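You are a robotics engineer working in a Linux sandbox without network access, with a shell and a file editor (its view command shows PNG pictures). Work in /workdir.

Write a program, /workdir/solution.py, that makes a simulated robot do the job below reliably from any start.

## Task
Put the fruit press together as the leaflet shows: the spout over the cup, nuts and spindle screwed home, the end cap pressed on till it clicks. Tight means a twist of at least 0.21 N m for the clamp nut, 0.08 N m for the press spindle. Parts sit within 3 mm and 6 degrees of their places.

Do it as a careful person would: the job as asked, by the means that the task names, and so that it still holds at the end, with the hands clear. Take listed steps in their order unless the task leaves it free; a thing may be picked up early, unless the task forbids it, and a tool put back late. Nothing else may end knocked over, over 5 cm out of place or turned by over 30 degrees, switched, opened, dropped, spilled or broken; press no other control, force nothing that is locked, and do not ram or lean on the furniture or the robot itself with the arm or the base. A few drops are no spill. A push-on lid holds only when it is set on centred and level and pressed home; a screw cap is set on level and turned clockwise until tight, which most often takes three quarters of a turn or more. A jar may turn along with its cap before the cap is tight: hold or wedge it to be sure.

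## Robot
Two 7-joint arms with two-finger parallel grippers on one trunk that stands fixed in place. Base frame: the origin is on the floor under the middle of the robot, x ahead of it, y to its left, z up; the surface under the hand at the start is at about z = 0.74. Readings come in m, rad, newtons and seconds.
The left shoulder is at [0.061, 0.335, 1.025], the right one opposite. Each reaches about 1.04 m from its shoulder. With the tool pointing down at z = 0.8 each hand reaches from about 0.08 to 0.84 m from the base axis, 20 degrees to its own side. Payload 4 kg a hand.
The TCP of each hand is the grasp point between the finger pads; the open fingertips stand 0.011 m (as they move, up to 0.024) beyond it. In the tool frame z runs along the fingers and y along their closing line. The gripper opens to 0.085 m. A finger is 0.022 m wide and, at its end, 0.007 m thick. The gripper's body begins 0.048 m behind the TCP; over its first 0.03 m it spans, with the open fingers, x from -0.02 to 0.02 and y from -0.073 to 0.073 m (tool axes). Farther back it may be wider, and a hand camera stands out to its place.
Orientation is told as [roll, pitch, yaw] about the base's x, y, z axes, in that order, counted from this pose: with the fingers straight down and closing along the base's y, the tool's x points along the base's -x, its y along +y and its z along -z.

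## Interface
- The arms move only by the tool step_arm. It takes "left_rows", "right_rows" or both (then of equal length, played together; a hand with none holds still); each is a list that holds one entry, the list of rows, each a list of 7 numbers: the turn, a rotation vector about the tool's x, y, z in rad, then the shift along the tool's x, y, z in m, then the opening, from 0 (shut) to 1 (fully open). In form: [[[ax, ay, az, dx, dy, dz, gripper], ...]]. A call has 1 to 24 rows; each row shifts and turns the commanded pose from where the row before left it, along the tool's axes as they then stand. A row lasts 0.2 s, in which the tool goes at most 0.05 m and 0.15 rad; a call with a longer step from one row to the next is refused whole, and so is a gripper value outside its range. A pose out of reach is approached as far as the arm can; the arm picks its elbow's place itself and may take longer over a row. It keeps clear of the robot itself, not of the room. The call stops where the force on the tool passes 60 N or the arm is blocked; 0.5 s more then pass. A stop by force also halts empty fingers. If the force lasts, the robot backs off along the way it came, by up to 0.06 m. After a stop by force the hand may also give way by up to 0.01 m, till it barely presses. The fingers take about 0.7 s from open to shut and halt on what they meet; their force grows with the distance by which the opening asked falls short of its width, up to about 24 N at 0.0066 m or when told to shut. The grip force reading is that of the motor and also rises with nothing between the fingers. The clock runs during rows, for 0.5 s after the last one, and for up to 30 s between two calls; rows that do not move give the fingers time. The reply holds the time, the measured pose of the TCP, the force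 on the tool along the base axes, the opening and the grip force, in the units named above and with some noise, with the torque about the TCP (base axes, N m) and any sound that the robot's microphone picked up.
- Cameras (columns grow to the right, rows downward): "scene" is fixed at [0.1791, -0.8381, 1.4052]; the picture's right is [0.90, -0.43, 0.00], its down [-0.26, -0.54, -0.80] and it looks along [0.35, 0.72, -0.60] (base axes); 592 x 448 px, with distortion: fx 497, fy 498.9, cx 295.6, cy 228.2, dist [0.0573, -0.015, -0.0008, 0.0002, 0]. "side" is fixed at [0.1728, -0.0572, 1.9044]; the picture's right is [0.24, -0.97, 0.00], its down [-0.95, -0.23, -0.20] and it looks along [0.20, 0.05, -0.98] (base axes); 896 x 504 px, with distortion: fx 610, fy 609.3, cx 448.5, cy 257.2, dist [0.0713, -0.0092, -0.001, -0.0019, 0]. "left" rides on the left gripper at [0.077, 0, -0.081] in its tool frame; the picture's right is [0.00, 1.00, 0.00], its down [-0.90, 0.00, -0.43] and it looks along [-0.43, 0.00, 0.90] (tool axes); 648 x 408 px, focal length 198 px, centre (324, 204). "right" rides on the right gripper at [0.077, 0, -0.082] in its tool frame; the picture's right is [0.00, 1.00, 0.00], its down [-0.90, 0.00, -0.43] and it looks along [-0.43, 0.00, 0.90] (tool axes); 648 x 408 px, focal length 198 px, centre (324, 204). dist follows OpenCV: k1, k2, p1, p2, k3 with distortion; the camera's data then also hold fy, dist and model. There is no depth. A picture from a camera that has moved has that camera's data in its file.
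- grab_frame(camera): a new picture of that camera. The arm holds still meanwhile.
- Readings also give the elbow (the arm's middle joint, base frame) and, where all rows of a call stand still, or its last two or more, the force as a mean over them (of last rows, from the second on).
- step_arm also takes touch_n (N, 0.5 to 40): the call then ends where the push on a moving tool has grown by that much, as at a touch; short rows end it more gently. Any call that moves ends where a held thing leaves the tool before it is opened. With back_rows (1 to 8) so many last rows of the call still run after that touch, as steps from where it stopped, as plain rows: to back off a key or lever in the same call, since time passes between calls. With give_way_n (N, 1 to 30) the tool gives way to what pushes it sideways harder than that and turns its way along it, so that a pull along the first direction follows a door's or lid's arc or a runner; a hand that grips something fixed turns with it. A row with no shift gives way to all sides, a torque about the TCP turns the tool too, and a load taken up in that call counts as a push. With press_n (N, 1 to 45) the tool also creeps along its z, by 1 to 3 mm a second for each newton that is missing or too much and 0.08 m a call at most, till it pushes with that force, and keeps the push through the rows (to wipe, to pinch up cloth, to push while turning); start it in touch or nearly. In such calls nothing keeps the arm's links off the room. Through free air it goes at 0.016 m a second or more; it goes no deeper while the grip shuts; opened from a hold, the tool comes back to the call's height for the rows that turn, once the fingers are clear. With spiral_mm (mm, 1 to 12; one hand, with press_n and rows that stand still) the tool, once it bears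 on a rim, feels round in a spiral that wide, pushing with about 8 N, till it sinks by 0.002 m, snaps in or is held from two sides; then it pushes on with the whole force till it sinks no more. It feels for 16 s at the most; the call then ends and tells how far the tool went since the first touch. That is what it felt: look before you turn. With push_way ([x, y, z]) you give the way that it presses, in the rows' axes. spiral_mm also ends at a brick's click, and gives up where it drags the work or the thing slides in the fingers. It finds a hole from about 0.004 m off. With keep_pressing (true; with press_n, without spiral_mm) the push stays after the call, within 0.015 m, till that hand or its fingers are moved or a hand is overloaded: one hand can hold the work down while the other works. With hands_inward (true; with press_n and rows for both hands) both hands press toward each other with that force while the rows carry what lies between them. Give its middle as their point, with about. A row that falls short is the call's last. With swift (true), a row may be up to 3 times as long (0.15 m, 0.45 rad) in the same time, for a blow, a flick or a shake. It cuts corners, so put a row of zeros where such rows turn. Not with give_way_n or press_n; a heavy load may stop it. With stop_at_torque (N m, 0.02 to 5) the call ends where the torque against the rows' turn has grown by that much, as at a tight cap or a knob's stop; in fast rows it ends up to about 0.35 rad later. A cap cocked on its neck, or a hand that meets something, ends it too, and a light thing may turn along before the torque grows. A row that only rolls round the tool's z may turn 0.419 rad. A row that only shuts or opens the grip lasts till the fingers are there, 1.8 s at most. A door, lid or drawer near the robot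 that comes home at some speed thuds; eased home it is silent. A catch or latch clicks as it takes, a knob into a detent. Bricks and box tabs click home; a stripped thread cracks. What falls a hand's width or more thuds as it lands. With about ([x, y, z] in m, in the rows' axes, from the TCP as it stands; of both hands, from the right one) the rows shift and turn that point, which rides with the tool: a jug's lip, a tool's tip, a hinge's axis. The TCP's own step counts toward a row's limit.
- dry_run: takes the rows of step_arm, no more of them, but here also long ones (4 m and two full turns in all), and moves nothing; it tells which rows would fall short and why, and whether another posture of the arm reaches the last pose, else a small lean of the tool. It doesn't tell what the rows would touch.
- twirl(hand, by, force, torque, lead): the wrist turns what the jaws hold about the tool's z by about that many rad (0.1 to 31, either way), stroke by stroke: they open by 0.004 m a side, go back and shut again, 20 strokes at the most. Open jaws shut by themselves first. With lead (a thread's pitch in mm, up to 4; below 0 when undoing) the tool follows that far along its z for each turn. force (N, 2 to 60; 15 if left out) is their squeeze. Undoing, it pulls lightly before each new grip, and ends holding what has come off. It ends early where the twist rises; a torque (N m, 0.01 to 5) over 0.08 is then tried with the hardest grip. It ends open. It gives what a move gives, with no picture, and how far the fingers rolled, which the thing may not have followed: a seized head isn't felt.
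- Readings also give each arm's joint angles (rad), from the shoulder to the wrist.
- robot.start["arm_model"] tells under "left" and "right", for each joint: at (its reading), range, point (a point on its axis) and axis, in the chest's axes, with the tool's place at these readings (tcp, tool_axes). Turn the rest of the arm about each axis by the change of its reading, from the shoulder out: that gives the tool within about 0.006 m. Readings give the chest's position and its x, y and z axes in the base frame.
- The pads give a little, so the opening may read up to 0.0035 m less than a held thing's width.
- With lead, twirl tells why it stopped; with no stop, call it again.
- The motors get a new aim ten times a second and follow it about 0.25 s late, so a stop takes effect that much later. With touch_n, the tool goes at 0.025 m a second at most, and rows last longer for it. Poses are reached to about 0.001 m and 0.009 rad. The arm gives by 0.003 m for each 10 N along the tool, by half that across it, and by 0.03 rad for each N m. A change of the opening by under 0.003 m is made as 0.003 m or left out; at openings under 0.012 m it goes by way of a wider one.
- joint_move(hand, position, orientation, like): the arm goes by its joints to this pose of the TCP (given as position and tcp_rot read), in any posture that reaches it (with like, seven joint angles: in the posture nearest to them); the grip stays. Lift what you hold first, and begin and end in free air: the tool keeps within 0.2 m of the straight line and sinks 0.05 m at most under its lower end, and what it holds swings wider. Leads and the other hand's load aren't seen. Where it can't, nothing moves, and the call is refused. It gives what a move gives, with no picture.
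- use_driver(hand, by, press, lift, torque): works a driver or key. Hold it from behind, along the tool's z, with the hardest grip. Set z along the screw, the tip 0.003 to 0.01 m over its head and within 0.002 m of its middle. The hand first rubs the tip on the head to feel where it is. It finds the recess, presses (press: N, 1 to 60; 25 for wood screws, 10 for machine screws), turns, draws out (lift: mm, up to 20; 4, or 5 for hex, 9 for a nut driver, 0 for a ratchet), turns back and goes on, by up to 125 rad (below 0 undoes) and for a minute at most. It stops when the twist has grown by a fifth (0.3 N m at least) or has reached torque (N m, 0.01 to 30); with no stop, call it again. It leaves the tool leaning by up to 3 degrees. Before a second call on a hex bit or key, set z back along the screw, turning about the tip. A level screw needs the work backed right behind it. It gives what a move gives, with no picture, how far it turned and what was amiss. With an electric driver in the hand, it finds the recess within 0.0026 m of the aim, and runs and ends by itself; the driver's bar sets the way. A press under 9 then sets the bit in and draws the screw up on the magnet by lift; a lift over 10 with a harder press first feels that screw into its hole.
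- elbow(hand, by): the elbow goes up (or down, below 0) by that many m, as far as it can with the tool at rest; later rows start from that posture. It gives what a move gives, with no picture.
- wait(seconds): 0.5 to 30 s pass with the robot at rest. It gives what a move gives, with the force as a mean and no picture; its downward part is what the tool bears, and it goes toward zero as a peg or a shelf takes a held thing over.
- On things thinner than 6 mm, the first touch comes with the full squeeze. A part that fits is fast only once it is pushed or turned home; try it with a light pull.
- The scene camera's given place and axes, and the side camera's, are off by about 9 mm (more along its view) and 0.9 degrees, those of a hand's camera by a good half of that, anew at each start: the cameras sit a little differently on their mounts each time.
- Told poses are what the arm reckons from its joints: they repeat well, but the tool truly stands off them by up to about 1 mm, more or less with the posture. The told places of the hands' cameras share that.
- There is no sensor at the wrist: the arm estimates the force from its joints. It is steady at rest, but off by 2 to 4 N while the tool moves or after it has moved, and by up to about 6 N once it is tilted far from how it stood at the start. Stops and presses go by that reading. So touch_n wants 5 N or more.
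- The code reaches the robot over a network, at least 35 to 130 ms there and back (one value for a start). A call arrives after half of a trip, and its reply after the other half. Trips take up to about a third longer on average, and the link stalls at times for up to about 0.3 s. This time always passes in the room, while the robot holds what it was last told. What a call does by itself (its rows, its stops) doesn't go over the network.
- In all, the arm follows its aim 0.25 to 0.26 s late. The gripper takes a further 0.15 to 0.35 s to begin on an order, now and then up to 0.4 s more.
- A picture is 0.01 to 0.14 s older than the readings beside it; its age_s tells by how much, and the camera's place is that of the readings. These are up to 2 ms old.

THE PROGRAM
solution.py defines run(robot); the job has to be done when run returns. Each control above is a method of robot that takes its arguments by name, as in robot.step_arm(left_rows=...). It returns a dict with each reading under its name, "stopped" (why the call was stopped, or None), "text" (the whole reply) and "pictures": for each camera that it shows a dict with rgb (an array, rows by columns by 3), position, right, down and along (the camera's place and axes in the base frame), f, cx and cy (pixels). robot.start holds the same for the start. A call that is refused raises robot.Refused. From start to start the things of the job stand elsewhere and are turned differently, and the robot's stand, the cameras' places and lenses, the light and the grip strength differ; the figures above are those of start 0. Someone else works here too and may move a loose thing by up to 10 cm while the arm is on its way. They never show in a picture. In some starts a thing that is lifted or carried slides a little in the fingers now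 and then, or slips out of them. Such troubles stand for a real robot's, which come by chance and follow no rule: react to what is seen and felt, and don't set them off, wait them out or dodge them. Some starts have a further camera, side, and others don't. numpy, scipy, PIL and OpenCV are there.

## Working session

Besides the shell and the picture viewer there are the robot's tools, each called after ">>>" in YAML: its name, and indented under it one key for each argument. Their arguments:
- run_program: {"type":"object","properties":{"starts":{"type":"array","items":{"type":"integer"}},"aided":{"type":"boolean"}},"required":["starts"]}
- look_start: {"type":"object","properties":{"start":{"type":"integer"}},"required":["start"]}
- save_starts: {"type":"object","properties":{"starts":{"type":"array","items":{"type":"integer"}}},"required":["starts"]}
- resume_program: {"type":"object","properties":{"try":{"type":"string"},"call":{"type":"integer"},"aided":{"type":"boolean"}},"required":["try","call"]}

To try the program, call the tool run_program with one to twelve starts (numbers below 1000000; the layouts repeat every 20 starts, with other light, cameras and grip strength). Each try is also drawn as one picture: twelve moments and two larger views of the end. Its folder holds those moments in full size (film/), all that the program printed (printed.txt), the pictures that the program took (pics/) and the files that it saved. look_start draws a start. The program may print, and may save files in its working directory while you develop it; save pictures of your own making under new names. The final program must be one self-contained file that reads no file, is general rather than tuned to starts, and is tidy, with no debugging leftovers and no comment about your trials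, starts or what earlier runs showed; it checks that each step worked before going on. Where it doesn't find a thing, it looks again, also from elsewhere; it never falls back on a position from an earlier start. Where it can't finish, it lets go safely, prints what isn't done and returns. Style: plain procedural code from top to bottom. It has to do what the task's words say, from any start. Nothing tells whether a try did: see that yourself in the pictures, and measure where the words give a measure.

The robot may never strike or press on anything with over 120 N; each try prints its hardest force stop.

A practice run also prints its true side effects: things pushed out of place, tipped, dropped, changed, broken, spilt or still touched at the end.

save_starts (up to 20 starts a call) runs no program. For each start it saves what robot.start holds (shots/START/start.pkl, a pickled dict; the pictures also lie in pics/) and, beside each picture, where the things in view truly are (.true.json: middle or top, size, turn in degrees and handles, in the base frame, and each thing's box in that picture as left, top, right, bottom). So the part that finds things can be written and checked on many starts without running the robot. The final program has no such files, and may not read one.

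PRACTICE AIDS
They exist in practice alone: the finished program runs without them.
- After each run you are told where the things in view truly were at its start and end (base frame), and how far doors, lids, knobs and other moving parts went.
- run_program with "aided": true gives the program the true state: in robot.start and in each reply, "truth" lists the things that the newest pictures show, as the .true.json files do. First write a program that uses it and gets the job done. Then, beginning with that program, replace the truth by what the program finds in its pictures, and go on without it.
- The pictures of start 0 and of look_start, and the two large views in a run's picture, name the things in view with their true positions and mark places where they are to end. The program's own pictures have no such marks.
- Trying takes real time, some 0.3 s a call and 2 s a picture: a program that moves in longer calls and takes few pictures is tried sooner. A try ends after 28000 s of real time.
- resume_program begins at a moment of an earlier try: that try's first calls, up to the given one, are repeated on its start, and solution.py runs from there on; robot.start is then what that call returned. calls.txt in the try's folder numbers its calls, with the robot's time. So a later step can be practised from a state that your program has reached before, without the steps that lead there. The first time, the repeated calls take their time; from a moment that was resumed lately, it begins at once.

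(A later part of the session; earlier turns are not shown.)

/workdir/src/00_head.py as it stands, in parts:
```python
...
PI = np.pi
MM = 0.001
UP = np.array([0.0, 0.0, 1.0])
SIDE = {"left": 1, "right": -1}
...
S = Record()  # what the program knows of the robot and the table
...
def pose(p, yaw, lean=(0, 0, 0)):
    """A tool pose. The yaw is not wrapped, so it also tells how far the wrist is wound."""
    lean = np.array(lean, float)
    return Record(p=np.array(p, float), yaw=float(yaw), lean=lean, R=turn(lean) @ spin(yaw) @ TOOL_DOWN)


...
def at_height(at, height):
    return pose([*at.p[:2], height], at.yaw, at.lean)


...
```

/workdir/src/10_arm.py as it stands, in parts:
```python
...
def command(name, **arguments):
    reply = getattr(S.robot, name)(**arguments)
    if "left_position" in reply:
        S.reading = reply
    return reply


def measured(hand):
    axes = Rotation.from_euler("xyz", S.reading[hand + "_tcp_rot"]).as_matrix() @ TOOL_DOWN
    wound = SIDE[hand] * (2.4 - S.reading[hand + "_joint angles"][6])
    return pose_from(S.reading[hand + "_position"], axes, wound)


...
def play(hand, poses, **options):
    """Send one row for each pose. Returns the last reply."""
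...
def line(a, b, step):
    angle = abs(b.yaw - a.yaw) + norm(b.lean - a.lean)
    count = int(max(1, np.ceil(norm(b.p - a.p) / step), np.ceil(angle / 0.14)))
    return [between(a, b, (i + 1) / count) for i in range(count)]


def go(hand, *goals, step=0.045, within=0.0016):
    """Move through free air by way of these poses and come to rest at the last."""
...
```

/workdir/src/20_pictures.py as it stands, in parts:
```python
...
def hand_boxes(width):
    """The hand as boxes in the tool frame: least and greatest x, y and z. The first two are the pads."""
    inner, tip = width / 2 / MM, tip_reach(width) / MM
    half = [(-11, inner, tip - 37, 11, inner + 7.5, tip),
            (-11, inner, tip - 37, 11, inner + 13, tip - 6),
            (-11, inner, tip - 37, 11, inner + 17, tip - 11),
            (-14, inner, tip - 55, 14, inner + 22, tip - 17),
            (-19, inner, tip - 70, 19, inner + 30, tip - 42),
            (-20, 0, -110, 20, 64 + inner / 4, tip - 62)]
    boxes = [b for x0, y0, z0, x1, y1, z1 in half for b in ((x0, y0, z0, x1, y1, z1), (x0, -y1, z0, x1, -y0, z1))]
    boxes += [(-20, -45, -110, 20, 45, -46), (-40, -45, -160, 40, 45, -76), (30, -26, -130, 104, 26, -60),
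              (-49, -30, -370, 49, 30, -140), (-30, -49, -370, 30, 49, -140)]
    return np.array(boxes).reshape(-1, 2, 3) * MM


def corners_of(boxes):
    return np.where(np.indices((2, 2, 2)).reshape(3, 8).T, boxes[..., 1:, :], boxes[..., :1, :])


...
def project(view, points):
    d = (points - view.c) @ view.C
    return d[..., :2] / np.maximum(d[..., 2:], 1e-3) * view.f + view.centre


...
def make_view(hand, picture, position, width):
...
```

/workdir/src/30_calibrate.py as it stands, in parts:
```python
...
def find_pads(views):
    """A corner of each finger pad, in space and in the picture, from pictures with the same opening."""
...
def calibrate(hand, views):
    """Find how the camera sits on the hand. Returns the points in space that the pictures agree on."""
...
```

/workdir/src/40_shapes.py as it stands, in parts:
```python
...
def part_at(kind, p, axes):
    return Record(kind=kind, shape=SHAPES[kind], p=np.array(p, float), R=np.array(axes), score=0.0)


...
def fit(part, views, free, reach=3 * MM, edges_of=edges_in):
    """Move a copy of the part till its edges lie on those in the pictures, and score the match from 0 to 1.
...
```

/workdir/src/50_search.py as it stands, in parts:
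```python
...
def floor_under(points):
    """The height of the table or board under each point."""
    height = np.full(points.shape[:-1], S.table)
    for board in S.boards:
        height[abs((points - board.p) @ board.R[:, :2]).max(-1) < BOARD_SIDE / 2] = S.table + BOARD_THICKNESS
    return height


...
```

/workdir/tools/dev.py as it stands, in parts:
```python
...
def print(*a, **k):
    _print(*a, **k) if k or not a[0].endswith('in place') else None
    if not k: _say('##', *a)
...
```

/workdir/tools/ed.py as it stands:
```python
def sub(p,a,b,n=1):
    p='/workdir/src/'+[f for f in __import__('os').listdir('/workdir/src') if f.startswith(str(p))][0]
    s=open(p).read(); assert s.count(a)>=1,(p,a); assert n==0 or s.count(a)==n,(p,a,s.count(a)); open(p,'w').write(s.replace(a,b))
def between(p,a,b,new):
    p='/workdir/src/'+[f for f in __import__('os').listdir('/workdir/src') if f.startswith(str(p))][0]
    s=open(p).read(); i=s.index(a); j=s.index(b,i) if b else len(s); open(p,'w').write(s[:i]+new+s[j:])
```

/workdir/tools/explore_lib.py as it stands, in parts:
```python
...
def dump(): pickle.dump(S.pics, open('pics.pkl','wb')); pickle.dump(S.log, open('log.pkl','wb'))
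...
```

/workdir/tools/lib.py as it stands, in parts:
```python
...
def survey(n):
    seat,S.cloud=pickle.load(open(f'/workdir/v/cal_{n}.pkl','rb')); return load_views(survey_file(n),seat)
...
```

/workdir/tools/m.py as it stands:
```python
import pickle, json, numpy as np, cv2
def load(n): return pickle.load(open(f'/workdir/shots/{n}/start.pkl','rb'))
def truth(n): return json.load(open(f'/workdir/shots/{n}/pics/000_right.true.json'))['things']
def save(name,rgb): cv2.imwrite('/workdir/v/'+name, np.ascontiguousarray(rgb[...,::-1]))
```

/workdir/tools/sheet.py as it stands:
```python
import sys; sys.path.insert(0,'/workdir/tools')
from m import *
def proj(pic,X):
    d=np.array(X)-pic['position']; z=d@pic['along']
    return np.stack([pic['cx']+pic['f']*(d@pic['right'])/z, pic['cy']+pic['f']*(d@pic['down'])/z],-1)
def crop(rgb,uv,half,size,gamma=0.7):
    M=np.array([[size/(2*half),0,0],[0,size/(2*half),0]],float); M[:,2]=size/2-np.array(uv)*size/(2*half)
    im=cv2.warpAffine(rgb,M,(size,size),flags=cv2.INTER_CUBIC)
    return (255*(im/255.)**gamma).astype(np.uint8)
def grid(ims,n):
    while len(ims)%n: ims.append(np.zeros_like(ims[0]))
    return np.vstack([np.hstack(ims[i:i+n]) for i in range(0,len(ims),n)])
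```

```bash
cd /workdir && grep -n -E " (20[6-9]|21[0-9]|22[0-3])\.[0-9]" runs/015_start1/calls.txt | grep -v dry_run | cut -c1-300 | head -40; head -5 runs/015_start1/calls.txt | cut -c1-300; cat tools/exp.py | head -70
```

```text
163:163 211.2 s step_arm
164:164 212.2 s step_arm
165:165 213.4 s step_arm
166:166 213.5 s grab_frame
167:167 214.7 s step_arm
168:168 215.7 s step_arm
169:169 216.7 s step_arm
170:170 218.1 s step_arm
171:171 219.5 s step_arm
172:172 220.9 s step_arm
173:173 222.9 s step_arm
174:174 223.0 s grab_frame
1 1.2 s step_arm
2 16.3 s joint_move
3 17.3 s step_arm
4 18.3 s step_arm
5 22.7 s joint_move

# ---- experiment helpers
import json
def park(hand):
    s = SIDE[hand]
    home = pose([0.36, s * 0.62, 1.08], s * PI / 2)
    go(hand, shifted(S.aim[hand], UP * max(0, 1.08 - S.aim[hand].p[2])))
    command("joint_move", hand=hand, position=home.p.tolist(), orientation=[0, 0, home.yaw], like=[-0.76, 0.26, 0, 1.45, 0, 1.43, 2.33])
    S.aim[hand] = measured(hand)
    go(hand, home)
def init(robot):
    S.robot, S.reading = robot, robot.start
    S.aim = {h: measured(h) for h in SIDE}; S.jaw = {h: min(0.085, jaw_width(h)) for h in SIDE}; S.seat = {h: np.zeros(6) for h in SIDE}
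def TR(n):
    out = {}
    for t in json.load(open(f'/workdir/shots/{n}/pics/000_right.true.json'))['things']: out.setdefault(t['name'], []).append(t)
    return out
def say(hand, tag):
    r = S.reading
    print(f"{tag}: t={r['t']:.0f} p={np.round(np.array(r[hand+'_position'])*1e3,1)} yaw={np.degrees(measured(hand).yaw):.1f} F={r[hand+'_ft_force']} T={r[hand+'_torque']} w={r[hand+'_gripper_width']} g={r[hand+'_gripper_force']} stop={(r['stopped'] or '')[:70]}", {k: v for k, v in r.items() if not k.startswith(('left_', 'right_', 'chest', 'stopped')) and k not in ('t', 'text', 'stopped', 'pictures', 'truth') and 'joints allow' not in k})
def look(hand, tag, name=None):
    S.tag = tag
    r = command("grab_frame", camera=hand)
    make_view(hand, r["pictures"][hand], S.reading[hand + "_position"], jaw_width(hand))
    if name and 'truth' in r:
        for t in r['truth']:
            if name in t['name']: print('   truth', t['name'], t['centre'], t['yaw'], t['tilt'], t['foot_top_z'])
def at_z(q, z): return pose([q.p[0], q.p[1], z], q.yaw, q.lean)
def pick(hand, p, yaw, opening, shut, tag, zs=1.0):
    q = pose(p, yaw); S.jaw[hand] = opening
    go(hand, at_z(S.aim[hand], zs), at_z(q, zs), at_z(q, q.p[2] + 0.08)); look(hand, tag + ' above', tag)
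    go(hand, q, step=0.02); say(hand, tag + ' down')
    set_jaw(hand, shut); say(hand, tag + ' shut'); look(hand, tag + ' shut', tag)
    go(hand, at_z(q, zs)); say(hand, tag + ' up'); look(hand, tag + ' held', tag)
def touch(hand, depth, n=6, step=0.002, **o):
    a = S.aim[hand]
    return play(hand, line(a, shifted(a, -UP * depth), step), touch_n=n, **o)
def put(hand, p, yaw, above, opening, tag, zs=1.0, step=0.002, release=True):
    q = pose(p, yaw)
    go(hand, at_z(q, zs), at_z(q, q.p[2] + above)); say(hand, tag + ' over'); look(hand, tag + ' over', tag)
    touch(hand, above + 0.006, step=step); say(hand, tag + ' touch'); print('   expected z', p[2]); look(hand, tag + ' touch', tag)
    if release: let_go(hand, opening, tag, zs)
def let_go(hand, opening, tag, zs=1.0):
    set_jaw(hand, opening); say(hand, tag + ' open')
    go(hand, at_z(S.aim[hand], zs)); look(hand, tag + ' placed', tag)
np.set_printoptions(suppress=True)
def where(hand, name, near):
    r = command("grab_frame", camera=hand)
    c = [t for t in r['truth'] if name in t['name']]
    return min(c, key=lambda t: norm(np.array(t['centre'][:2]) - near[:2]))
def apick(hand, name, p, yaw, opening, shut, zs=1.03):
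    p = np.array(p, float); S.jaw[hand] = opening
    go(hand, at_z(S.aim[hand], zs), pose([*p[:2], zs], yaw))
    for k in range(4):
        q = pose(p, yaw); go(hand, at_z(S.aim[hand], p[2] + 0.08), at_z(q, p[2] + 0.08)); look(hand, name + ' above')
        go(hand, at_z(q, p[2] + 0.04), step=0.02); look(hand, name + ' near')
        t = where(hand, name, p)
        if norm(np.array(t['centre'][:2]) - p[:2]) < 0.002: break
        print('moved', t); p[:2] = t['centre'][:2]
    go(hand, q, step=0.01); look(hand, name + ' down')
    set_jaw(hand, shut); say(hand, name + ' shut')
    go(hand, at_z(q, zs)); look(hand, name + ' held', name)
def twirl(h, name, **a):
    r = command('twirl', hand=h, **a); say(h, f'twirl {a}'); print('     ', [l for l in r['text'].split('\n') if not l.startswith(('left_', 'right_', 'chest', 't:'))], r[h + '_joint angles'][6]); S.aim[h] = measured(h); S.jaw[h] = jaw_width(h); look(h, 'twirl', name)
    return r
```

```bash
cd /workdir && cat > solution.py <<'E'
def run(robot):
    print(robot.start['text'])
    r = robot.step_arm(left_rows=[[[0,0,0,0,0,0,0]]*2])
    print(r['text'])
E
```

```text
(no output)
```

>>> resume_program:
  try: "015_start1"
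  call: 168

```text
start 1: the program ran to its end; ended at 217 s after 1 calls; force stops 0; side effects: fp base is still touched; fp tray is still touched; picture: runs/016_start1/film.png
truly, at the start (base frame, m): press base middle [0.483, -0.027, 0.837], turned -2.0 degrees; juice cup middle [0.485, -0.442, 0.768], turned -14.0 degrees; juice tray middle [0.596, 0.308, 0.764], turned 73.0 degrees; press basket middle [0.557, 0.153, 0.777], turned -160.0 degrees; strainer disc middle [0.326, 0.136, 0.76], turned 92.0 degrees; plunger middle [0.351, 0.291, 0.785], turned 52.0 degrees; yoke bar middle [0.579, -0.393, 0.758], turned 88.0 degrees; hand wheel middle [0.46, -0.558, 0.746], turned -143.0 degrees; spacer sleeve middle [0.478, -0.242, 0.78], turned 178.0 degrees; thick washer middle [0.316, -0.433, 0.749], turned 29.0 degrees; spacer sleeve middle [0.501, -0.302, 0.78], turned -156.0 degrees; thick washer middle [0.454, -0.301, 0.754], turned 110.0 degrees; press spindle middle [0.501, -0.352, 0.787], turned 92.0 degrees; end cap middle [0.402, -0.33, 0.759], turned -163.0 degrees; clamp nut middle [0.576, -0.214, 0.759], turned -68.0 degrees; clamp nut middle [0.28, -0.359, 0.749], turned -97.0 degrees
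truly, at the end (base frame, m): press base middle [0.483, -0.027, 0.837], turned -2.0 degrees; juice cup middle [0.481, -0.09, 0.773], turned 44.0 degrees; juice tray middle [0.486, -0.011, 0.826], turned -3.0 degrees; press basket middle [0.557, 0.153, 0.777], turned -160.0 degrees; strainer disc middle [0.326, 0.136, 0.76], turned 92.0 degrees; plunger middle [0.351, 0.291, 0.785], turned 52.0 degrees; yoke bar middle [0.579, -0.393, 0.758], turned 88.0 degrees; hand wheel middle [0.46, -0.558, 0.746], turned -143.0 degrees; spacer sleeve middle [0.478, -0.242, 0.78], turned 178.0 degrees; thick washer middle [0.316, -0.433, 0.749], turned 29.0 degrees; spacer sleeve middle [0.501, -0.302, 0.78], turned -156.0 degrees; thick washer middle [0.454, -0.301, 0.754], turned 110.0 degrees; press spindle middle [0.501, -0.352, 0.787], turned 92.0 degrees; end cap middle [0.402, -0.33, 0.759], turned -163.0 degrees; clamp nut middle [0.576, -0.214, 0.759], turned -68.0 degrees; clamp nut middle [0.28, -0.359, 0.749], turned -97.0 degrees
t: 215.7
left_position: [0.4425, -0.0287, 0.8533]
left_tcp_rot: [-0.016, 0.031, 2.206]
left_ft_force: [12.7, -4.3, 25.9]
left_torque: [1.31, 2.37, -0.41]
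left_gripper_width: 0.0036
left_gripper_force: 37.7
left_joint angles: [0.674, 0.684, -0.136, 1.539, 0.124, 0.894, 0.08]
left_elbow: [0.2711, 0.1691, 1.3511]
right_position: [0.3595, -0.6194, 1.0791]
right_tcp_rot: [-0.002, 0.0, -1.571]
right_ft_force: [0.0, 1.0, -0.6]
right_torque: [0.08, -0.02, -0.07]
right_gripper_width: 0.0624
right_gripper_force: 0.1
right_joint angles: [-0.763, 0.253, 0.012, 1.456, -0.002, 1.433, 2.346]
right_elbow: [0.1328, -0.407, 1.432]
left joints allow a turn about the tool's z of: [3.665, -4.014]
chest position: [-0.0001, -0.0001, 1.0247]
chest axes: [[1.0, 0.0, 0.0], [0.0, 1.0, 0.0001], [0.0, -0.0001, 1.0]]
t: 216.7
left_position: [0.4425, -0.0287, 0.8533]
left_tcp_rot: [-0.016, 0.031, 2.206]
left_ft_force: [12.7, -4.3, 25.8]
left_mean force: [12.71, -4.38, 25.82]
left_torque: [1.31, 2.37, -0.4]
left_gripper_width: 0.0036
left_gripper_force: 37.5
left_joint angles: [0.672, 0.684, -0.138, 1.539, 0.124, 0.894, 0.08]
left_elbow: [0.2711, 0.1691, 1.3511]
right_position: [0.3594, -0.6194, 1.0791]
right_tcp_rot: [-0.002, 0.0, -1.571]
right_ft_force: [-0.1, 1.0, -0.6]
right_mean force: [-0.08, 1.03, -0.58]
right_torque: [0.07, -0.03, -0.07]
right_gripper_width: 0.0624
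right_gripper_force: 0.0
right_joint angles: [-0.763, 0.253, 0.012, 1.456, -0.002, 1.433, 2.346]
right_elbow: [0.1328, -0.407, 1.432]
left joints allow a turn about the tool's z of: [3.665, -4.014]
chest position: [-0.0001, -0.0001, 1.0247]
chest axes: [[1.0, 0.0, 0.0], [0.0, 1.0, 0.0001], [0.0, -0.0001, 1.0]]
```

```bash
cd /workdir && ls runs/016_start1/film runs/016_start1/pics | head -30; python -c "
from PIL import Image
import glob
for f in sorted(glob.glob('runs/016_start1/film/*')): print(f, Image.open(f).size)"
```

```text
runs/016_start1/film:
00_0s.png
01_23s.png
02_35s.png
03_50s.png
04_65s.png
05_81s.png
06_127s.png
07_143s.png
08_162s.png
09_180s.png
10_200s.png
11_217s.png
runs/016_start1/film/00_0s.png (640, 400)
runs/016_start1/film/01_23s.png (640, 400)
runs/016_start1/film/02_35s.png (640, 400)
runs/016_start1/film/03_50s.png (640, 400)
runs/016_start1/film/04_65s.png (640, 400)
runs/016_start1/film/05_81s.png (640, 400)
runs/016_start1/film/06_127s.png (640, 400)
runs/016_start1/film/07_143s.png (640, 400)
runs/016_start1/film/08_162s.png (640, 400)
runs/016_start1/film/09_180s.png (640, 400)
runs/016_start1/film/10_200s.png (640, 400)
runs/016_start1/film/11_217s.png (640, 400)ls: cannot access 'runs/016_start1/pics': No such file or directory
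```

View /workdir/runs/016_start1/film.png

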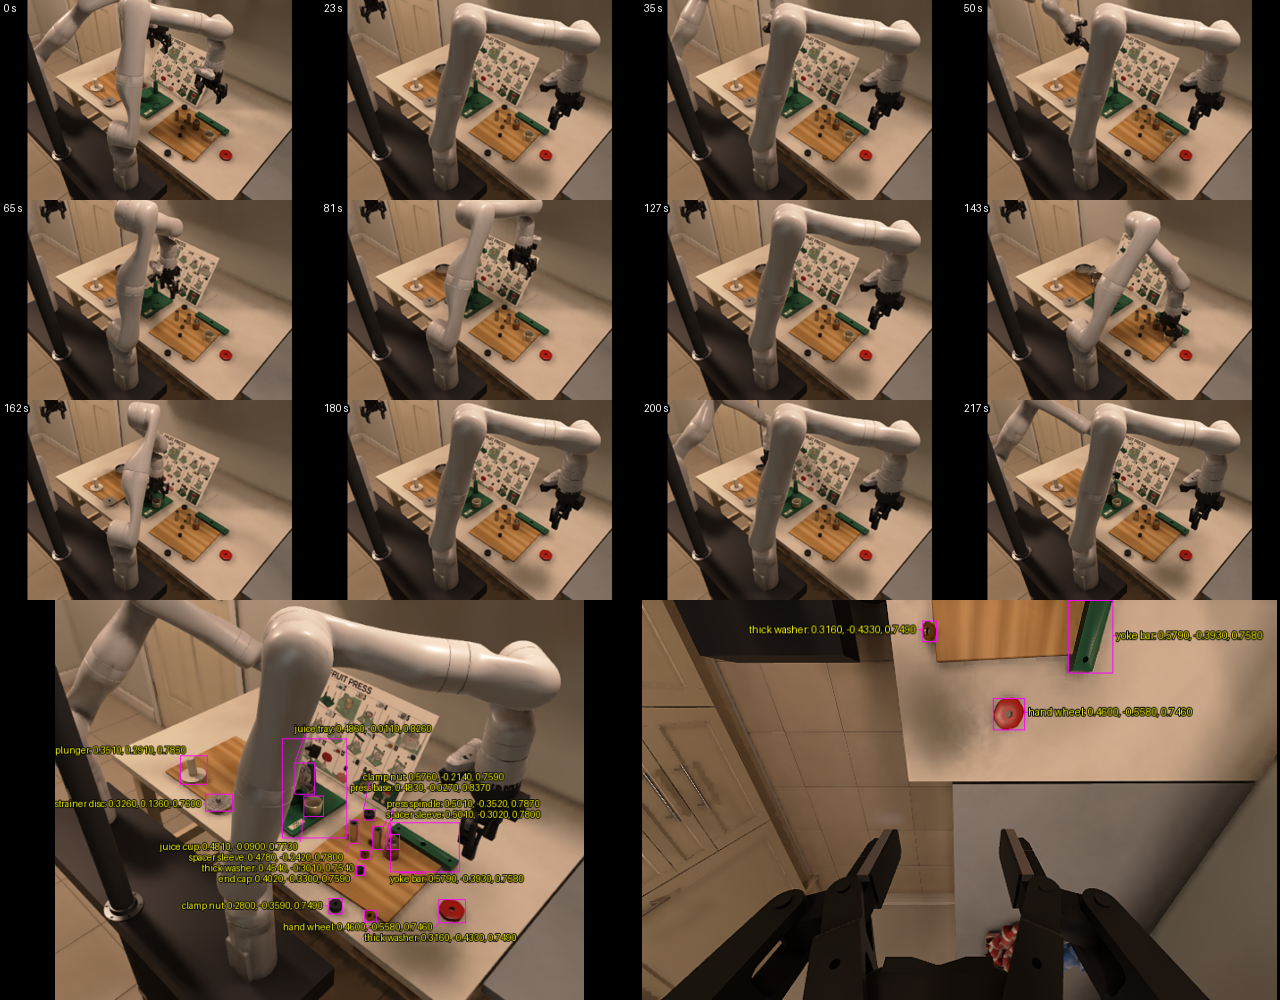

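```bash
cd /workdir && cat src/00_head.py src/10_arm.py > solution.py && cat >> solution.py <<'E'
import pickle
def run(robot):
    S.robot, S.reading = robot, robot.start
    S.aim = {h: measured(h) for h in SIDE}; S.jaw = {h: 0.085 for h in SIDE}
    def park(hand):
        home = pose([0.36, SIDE[hand] * 0.62, 1.08], SIDE[hand] * PI / 2)
        command("joint_move", hand=hand, position=home.p.tolist(), orientation=[0, 0, home.yaw], like=[-0.76, 0.26, 0, 1.45, 0, 1.43, 2.33])
        S.aim[hand] = measured(hand); go(hand, home)
    park('right'); park('left')
    S.jaw['left'] = 0
    rod = np.array([0.4016, 0.0067, 0.935]); yaw = np.radians(133); R = pose([0,0,0], yaw).R
    go('left', pose(rod + 0.05*UP, yaw))
    for x, y in [(-70,0),(-60,0),(-52,0),(-46,0),(-40,0),(-34,0),(-28,0),(-22,0),(-52,12),(-52,25),(-52,-12),(-52,-25),(-40,25),(-40,-25),(-40,40),(-30,40),(-30,55),(0,75),(0,60),(30,0),(45,0),(60,0),(77,0),(95,0),(110,0),(77,30),(77,45),(77,-30),(45,30)]:
        at = pose(rod - R @ [x*MM, y*MM, 0], yaw)
        go('left', at_height(S.aim['left'], 0.975), at_height(at, 0.975), at_height(at, 0.93 if abs(x) > 20 else 0.96))
        r = play('left', line(S.aim['left'], at_height(at, 0.83), 0.005), touch_n=6)
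        print(x, y, 'z %.0f' % ((measured('left').p[2] - 0.935) * 1e3) if r['stopped'] else 'free', np.round(np.array(r['left_ft_force']) @ R), np.round(np.array(r['left_torque']) @ R, 2))
    go('left', at_height(S.aim['left'], 1.08), pose([0.40, 0.25, 1.1], PI / 2))
    go('right', pose([0.40, -0.15, 1.12], -PI / 2), pose([0.40, -0.03, 1.16], -PI / 2, [0.9, 0, 0]), within=0.01)
    P = []
    for yaw in (PI / 2, PI, 1.5 * PI):
        go('left', pose([0.40, 0.2, 1.1], yaw)); P.append((command('grab_frame', camera='right')['pictures']['right'], dict(S.reading, pictures=0)))
    pickle.dump(P, open('hand.pkl', 'wb'))
E
```

```text
(no output)
```

>>> run_program:
  starts: [1]

```text
start 1: the program ran to its end; ended at 238 s after 76 calls; force stops 0; side effects: none; picture: runs/017_start1/film.png
truly, at the start (base frame, m): press base middle [0.483, -0.027, 0.837], turned -2.0 degrees; juice cup middle [0.485, -0.442, 0.768], turned -14.0 degrees; juice tray middle [0.596, 0.308, 0.764], turned 73.0 degrees; press basket middle [0.557, 0.153, 0.777], turned -160.0 degrees; strainer disc middle [0.326, 0.136, 0.76], turned 92.0 degrees; plunger middle [0.351, 0.291, 0.785], turned 52.0 degrees; yoke bar middle [0.579, -0.393, 0.758], turned 88.0 degrees; hand wheel middle [0.46, -0.558, 0.746], turned -143.0 degrees; spacer sleeve middle [0.478, -0.242, 0.78], turned 178.0 degrees; thick washer middle [0.316, -0.433, 0.749], turned 29.0 degrees; spacer sleeve middle [0.501, -0.302, 0.78], turned -156.0 degrees; thick washer middle [0.454, -0.301, 0.754], turned 110.0 degrees; press spindle middle [0.501, -0.352, 0.787], turned 92.0 degrees; end cap middle [0.402, -0.33, 0.759], turned -163.0 degrees; clamp nut middle [0.576, -0.214, 0.759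], turned -68.0 degrees; clamp nut middle [0.28, -0.359, 0.749], turned -97.0 degrees
truly, at the end (base frame, m): press base middle [0.483, -0.027, 0.837], turned -2.0 degrees; juice cup middle [0.485, -0.442, 0.768], turned -14.0 degrees; juice tray middle [0.596, 0.308, 0.764], turned 73.0 degrees; press basket middle [0.557, 0.153, 0.777], turned -160.0 degrees; strainer disc middle [0.326, 0.136, 0.76], turned 92.0 degrees; plunger middle [0.351, 0.291, 0.785], turned 52.0 degrees; yoke bar middle [0.579, -0.393, 0.758], turned 88.0 degrees; hand wheel middle [0.46, -0.558, 0.746], turned -143.0 degrees; spacer sleeve middle [0.478, -0.242, 0.78], turned 178.0 degrees; thick washer middle [0.316, -0.433, 0.749], turned 29.0 degrees; spacer sleeve middle [0.501, -0.302, 0.78], turned -156.0 degrees; thick washer middle [0.454, -0.301, 0.754], turned 110.0 degrees; press spindle middle [0.501, -0.352, 0.787], turned 92.0 degrees; end cap middle [0.402, -0.33, 0.759], turned -163.0 degrees; clamp nut middle [0.576, -0.214, 0.759], turned -68.0 degrees; clamp nut middle [0.28, -0.359, 0.749], turned -97.0 degrees
-70 0 free [ 0.  0. -2.] [-0.06  0.08 -0.04]
-60 0 free [ 1.  2. -1.] [ 0.13 -0.04 -0.04]
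-52 0 z -84 [ 1.  1. -2.] [ 0.1  -0.07 -0.02]
-46 0 z -84 [ 1.  0. -1.] [ 0.07 -0.02 -0.05]
-40 0 z -84 [ 1.  1. -1.] [ 0.04  0.01 -0.08]
-34 0 z -83 [ 1.  1. -2.] [ 0.06 -0.15 -0.05]
-28 0 z -101 [-0.  2. -3.] [ 0.35 -0.01 -0.14]
-22 0 z -76 [ 0.  1. -4.] [0.19 0.04 0.04]
-52 12 z -83 [ 1.  1. -3.] [ 0.12 -0.04 -0.01]
-52 25 free [ 2.  1. -4.] [ 0.07 -0.17 -0.04]
-52 -12 z -84 [ 1.  1. -2.] [ 0.06 -0.08 -0.06]
-52 -25 free [-0.  2. -2.] [0.2  0.09 0.01]
-40 25 free [ 1.  2. -3.] [ 0.2  -0.16 -0.09]
-40 -25 free [ 2.  2. -2.] [ 0.13 -0.03  0.05]
-40 40 free [ 1.  1. -2.] [ 0.13 -0.12  0.08]
-30 40 free [ 1.  1. -1.] [ 0.18  0.   -0.11]
-30 55 free [ 1.  2. -2.] [ 0.16  0.01 -0.06]
0 75 free [ 1.  2. -2.] [0.11 0.04 0.  ]
0 60 z -58 [-1. -1. -1.] [-0.18  0.18  0.1 ]
30 0 z -101 [ 1.  1. -3.] [ 0.02  0.11 -0.03]
45 0 free [ 1.  2. -4.] [ 0.2  -0.01 -0.03]
60 0 free [ 1.  1. -6.] [ 0.1   0.16 -0.04]
77 0 z -87 [ 1.  1. -2.] [ 0.03 -0.04 -0.08]
95 0 z -94 [-0.  1. -1.] [0.14 0.09 0.01]
110 0 free [ 1.  2. -2.] [ 0.19 -0.1  -0.06]
77 30 free [ 2.  1. -2.] [-0.1  -0.16  0.  ]
77 45 free [ 2.  1. -3.] [ 0.13 -0.22 -0.13]
77 -30 free [-1.  2. -2.] [ 0.16  0.07 -0.06]
45 30 free [ 0.  2. -1.] [0.28 0.03 0.1 ]
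```

```bash
cd /workdir && export OMP_NUM_THREADS=1 && cat > /tmp/h.py <<'E'
exec(open('/workdir/tools/lib.py').read())
P=pickle.load(open('runs/017_start1/hand.pkl','rb')); S.seat=pickle.load(open('v/cal_1.pkl','rb'))[0]; ims=[]
for pic,rd in P:
    S.reading=rd; v=make_view('right',pic,rd['right_position'],0.085); at=measured('left')
    c=project(v,at.p-at.R[:,2]*0.08); half=110; size=600
    im=crop(v.rgb,c,half,size,0.5)
    for b in hand_boxes(0.0):
        q=(project(v,at.p+corners_of(b)@at.R.T)-c)*size/2/half+size/2
        cv2.polylines(im,[cv2.convexHull(q.round().astype(np.int32))],True,(0,255,0),1)
    ims.append(im)
save('a.png',grid(ims,3))
E
python /tmp/h.py
```

```text
(no output)
```

View /workdir/v/a.png

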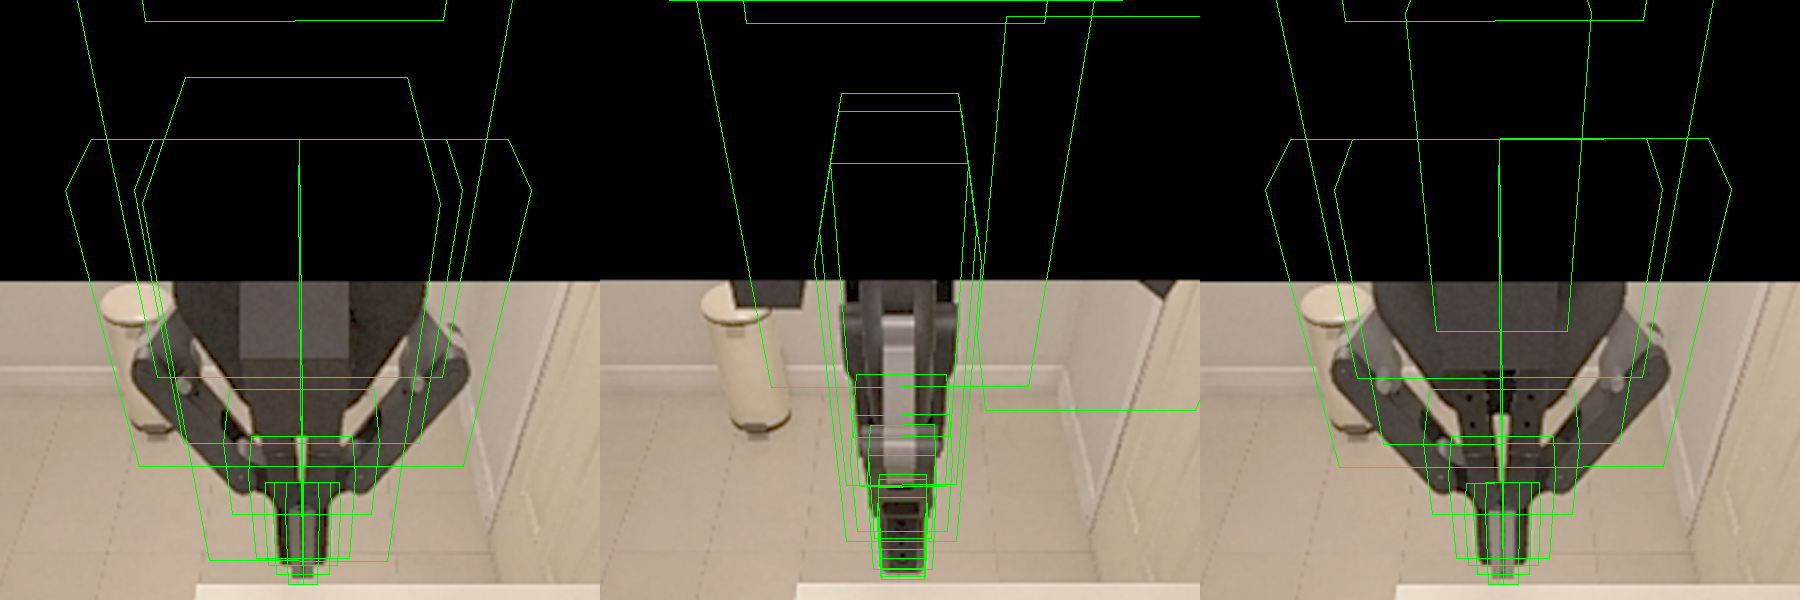

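```bash
cd /workdir && export OMP_NUM_THREADS=1 OPENBLAS_NUM_THREADS=1 && cat > /tmp/e.py <<'E'
exec(open('/workdir/tools/ed.py').read())
sub(20,"""            (-19, inner, tip - 70, 19, inner + 30, tip - 42),
            (-20, 0, -110, 20, 64 + inner / 4, tip - 62)]""","""            (-19, inner, tip - 70, 19, inner + 30, tip - 36),
            (-14, inner, tip - 70, 14, 48 + 0.6 * inner, tip - 46),
            (-20, 0, -110, 20, 67 + inner / 6, tip - 62)]""")
sub(20,"""(-40, -45, -160, 40, 45, -76), (30, -26, -130, 104, 26, -60),
              (-49""","""(-40, -45, -160, 40, 45, -76), (30, -26, -130, 104, 26, -74),
              (-56, -19, -160, -30, 19, -80), (-49""")
sub(20,"[:13]","[:15]")
E
python /tmp/e.py; cat > /tmp/q.py <<'E'
exec(open('/workdir/tools/lib.py').read())
np.set_printoptions(precision=1)
for n in map(int,sys.argv[1:]):
    V=survey(n); F=[part_at(*f[:3]) for f in pickle.load(open(f'v/found{n}.pkl','rb'))[0]]; S.boards=F[-2:]; s=f'{n}'
    for h in SIDE:
        W=[v for v in V if v.hand==h]; cloud=calibrate(h,W)
        on=cloud[(floor_under(cloud)>S.table)&(abs(cloud[:,2]-0.75)<0.006)][:,2]-0.75
        tb=cloud[(floor_under(cloud)==S.table)&(abs(cloud[:,2]-0.74)<0.006)][:,2]-0.74
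        d=fit(fit(F[0],W,[1,1,1,0,0,.3]),W,[1,1,1,0,0,.3],1.5*MM).p[2]-0.74
        c,p=find_pads(W)
        s+=f' | {h[0]} base {d*1e3:.1f} board n{len(on)} {np.percentile(np.append(on,0),[25,50,75])*1e3} pad{(project(W[0],c)-p).ravel()}'
    print(s,flush=True)
E
(python /tmp/q.py 0 1 2 3 4 5 6 7 8 9 > /tmp/o1 &  python /tmp/q.py 10 11 12 13 14 15 16 17 18 19 > /tmp/o2; wait); cat /tmp/o1 /tmp/o2
```

```text
0 | l base -0.7 board n113 [-2.9 -1.2  0.4] pad[-0.1  0.1  0.   0. ] | r base -1.7 board n135 [-2.1  0.3  2.9] pad[-0.1 -0.1  0.1  0.1]
1 | l base -1.5 board n64 [-3.5 -0.9  0.5] pad[0.  0.1 0.  0. ] | r base -0.4 board n75 [-0.3  2.   4.3] pad[-0.1 -0.2  0.   0.3]
2 | l base -2.9 board n20 [-2.2  0.2  3.7] pad[ 0.  -0.2  0.1  3.3] | r base -1.6 board n36 [-4.1 -2.2  0. ] pad[ 0.  -3.3  0.1  0.3]
3 | l base -0.7 board n170 [-1.8  0.7  4. ] pad[-0.1 -0.1 -0.1  0.2] | r base -2.7 board n91 [-3.4 -1.9  0.9] pad[-0.1  2.9 -0.1 -0.3]
4 | l base -1.4 board n110 [-2.  -0.1  2.9] pad[-0.1  0.3  0.1 -0.2] | r base -3.2 board n52 [-3.2 -1.9  0.3] pad[-0.1  4.5  0.  -0.2]
5 | l base -1.9 board n142 [-2.   0.5  3. ] pad[-0.1  0.4  0.2 -3.1] | r base -2.3 board n106 [-3.4 -1.4  0.6] pad[ 0.1  0.3 -1.4  2.3]
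6 | l base -0.8 board n91 [-3.3 -1.5 -0. ] pad[-0.1 -0.2  0.   0.3] | r base -1.7 board n78 [-2.2 -0.8  2.3] pad[ 0.  -0.2  0.2  4.2]
7 | l base -1.7 board n115 [-2.  -0.7  1.2] pad[-0.1  3.8 -1.4  3.2] | r base -0.5 board n78 [-1.   0.1  0.9] pad[-0.1 -0.2 -0.1  0.2]
8 | l base -0.9 board n67 [-2.3 -0.7  2.9] pad[-0.1  0.1  0.1 -0.1] | r base -1.1 board n84 [-2.1 -0.2  2.1] pad[-0.1 -0.1  0.   0.5]
9 | l base -1.2 board n97 [-2.4 -0.6  2.1] pad[-0.1  0.3  0.1 -0.3] | r base -1.1 board n108 [-2.3 -0.5  1.5] pad[ 0.1  0.  -0.1  0. ]
10 | l base -1.6 board n78 [-0.6  1.1  2.9] pad[-0.1  3.1 -0.1 -0.2] | r base -1.9 board n120 [-1.7 -0.3  2.1] pad[-0.1  0.1  0.1  0.1]
11 | l base -1.0 board n65 [-1.6 -0.1  1.9] pad[0.  0.6 0.1 0.1] | r base -1.3 board n31 [-2.5 -0.3  1.8] pad[-0.1 -0.1  0.   0. ]
12 | l base -0.8 board n54 [-2.3 -0.5  1. ] pad[-0.1  0.2  0.2 -0.3] | r base -2.2 board n82 [-3.5 -2.2 -1.1] pad[-0.1 -0.3  0.1  0. ]
13 | l base -1.6 board n60 [-2.4 -1.   1.5] pad[ 1.2 -0.7  0.1  0.6] | r base -2.1 board n96 [-4.1 -2.6  0.1] pad[ 0.   0.4  0.1 -0.2]
14 | l base -1.4 board n126 [-1.2  1.5  3.7] pad[-0.1 -0.3 -0.1  0.4] | r base -1.3 board n127 [-2.2 -0.3  1.6] pad[ 0.  -0.3  1.6  0.2]
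15 | l base -0.7 board n123 [-1.6 -0.1  1.6] pad[-0.1 -0.1  1.5 -4.2] | r base -2.0 board n112 [-2.6 -1.2  0.8] pad[ 0.  -0.3 -0.1  3.5]
16 | l base -0.7 board n86 [-3.1 -1.1  1.3] pad[-0.1 -0.2 -0.1  0.3] | r base -1.8 board n47 [-3.2 -1.8 -0.4] pad[-0.1 -0.1 -0.1  0.1]
17 | l base -1.4 board n141 [-1.1  0.7  3.8] pad[ 0.1  0.3  0.1 -1.8] | r base -0.9 board n88 [-3.  -1.6  0.1] pad[-0.1  0.3 -1.3  0.8]
18 | l base -1.3 board n37 [-2.7 -0.2  2.6] pad[ 0.  -0.2 -0.1  0.2] | r base -0.5 board n41 [-2.6 -0.7  0.2] pad[ 0.  -0.2  0.   0.2]
19 | l base -2.9 board n174 [-2.7 -0.4  2.1] pad[-0.1  0.4  0.1 -0.6] | r base -0.1 board n190 [-1.2  0.2  1.9] pad[-1.4 -3.7 -0.1 -0.2]
```

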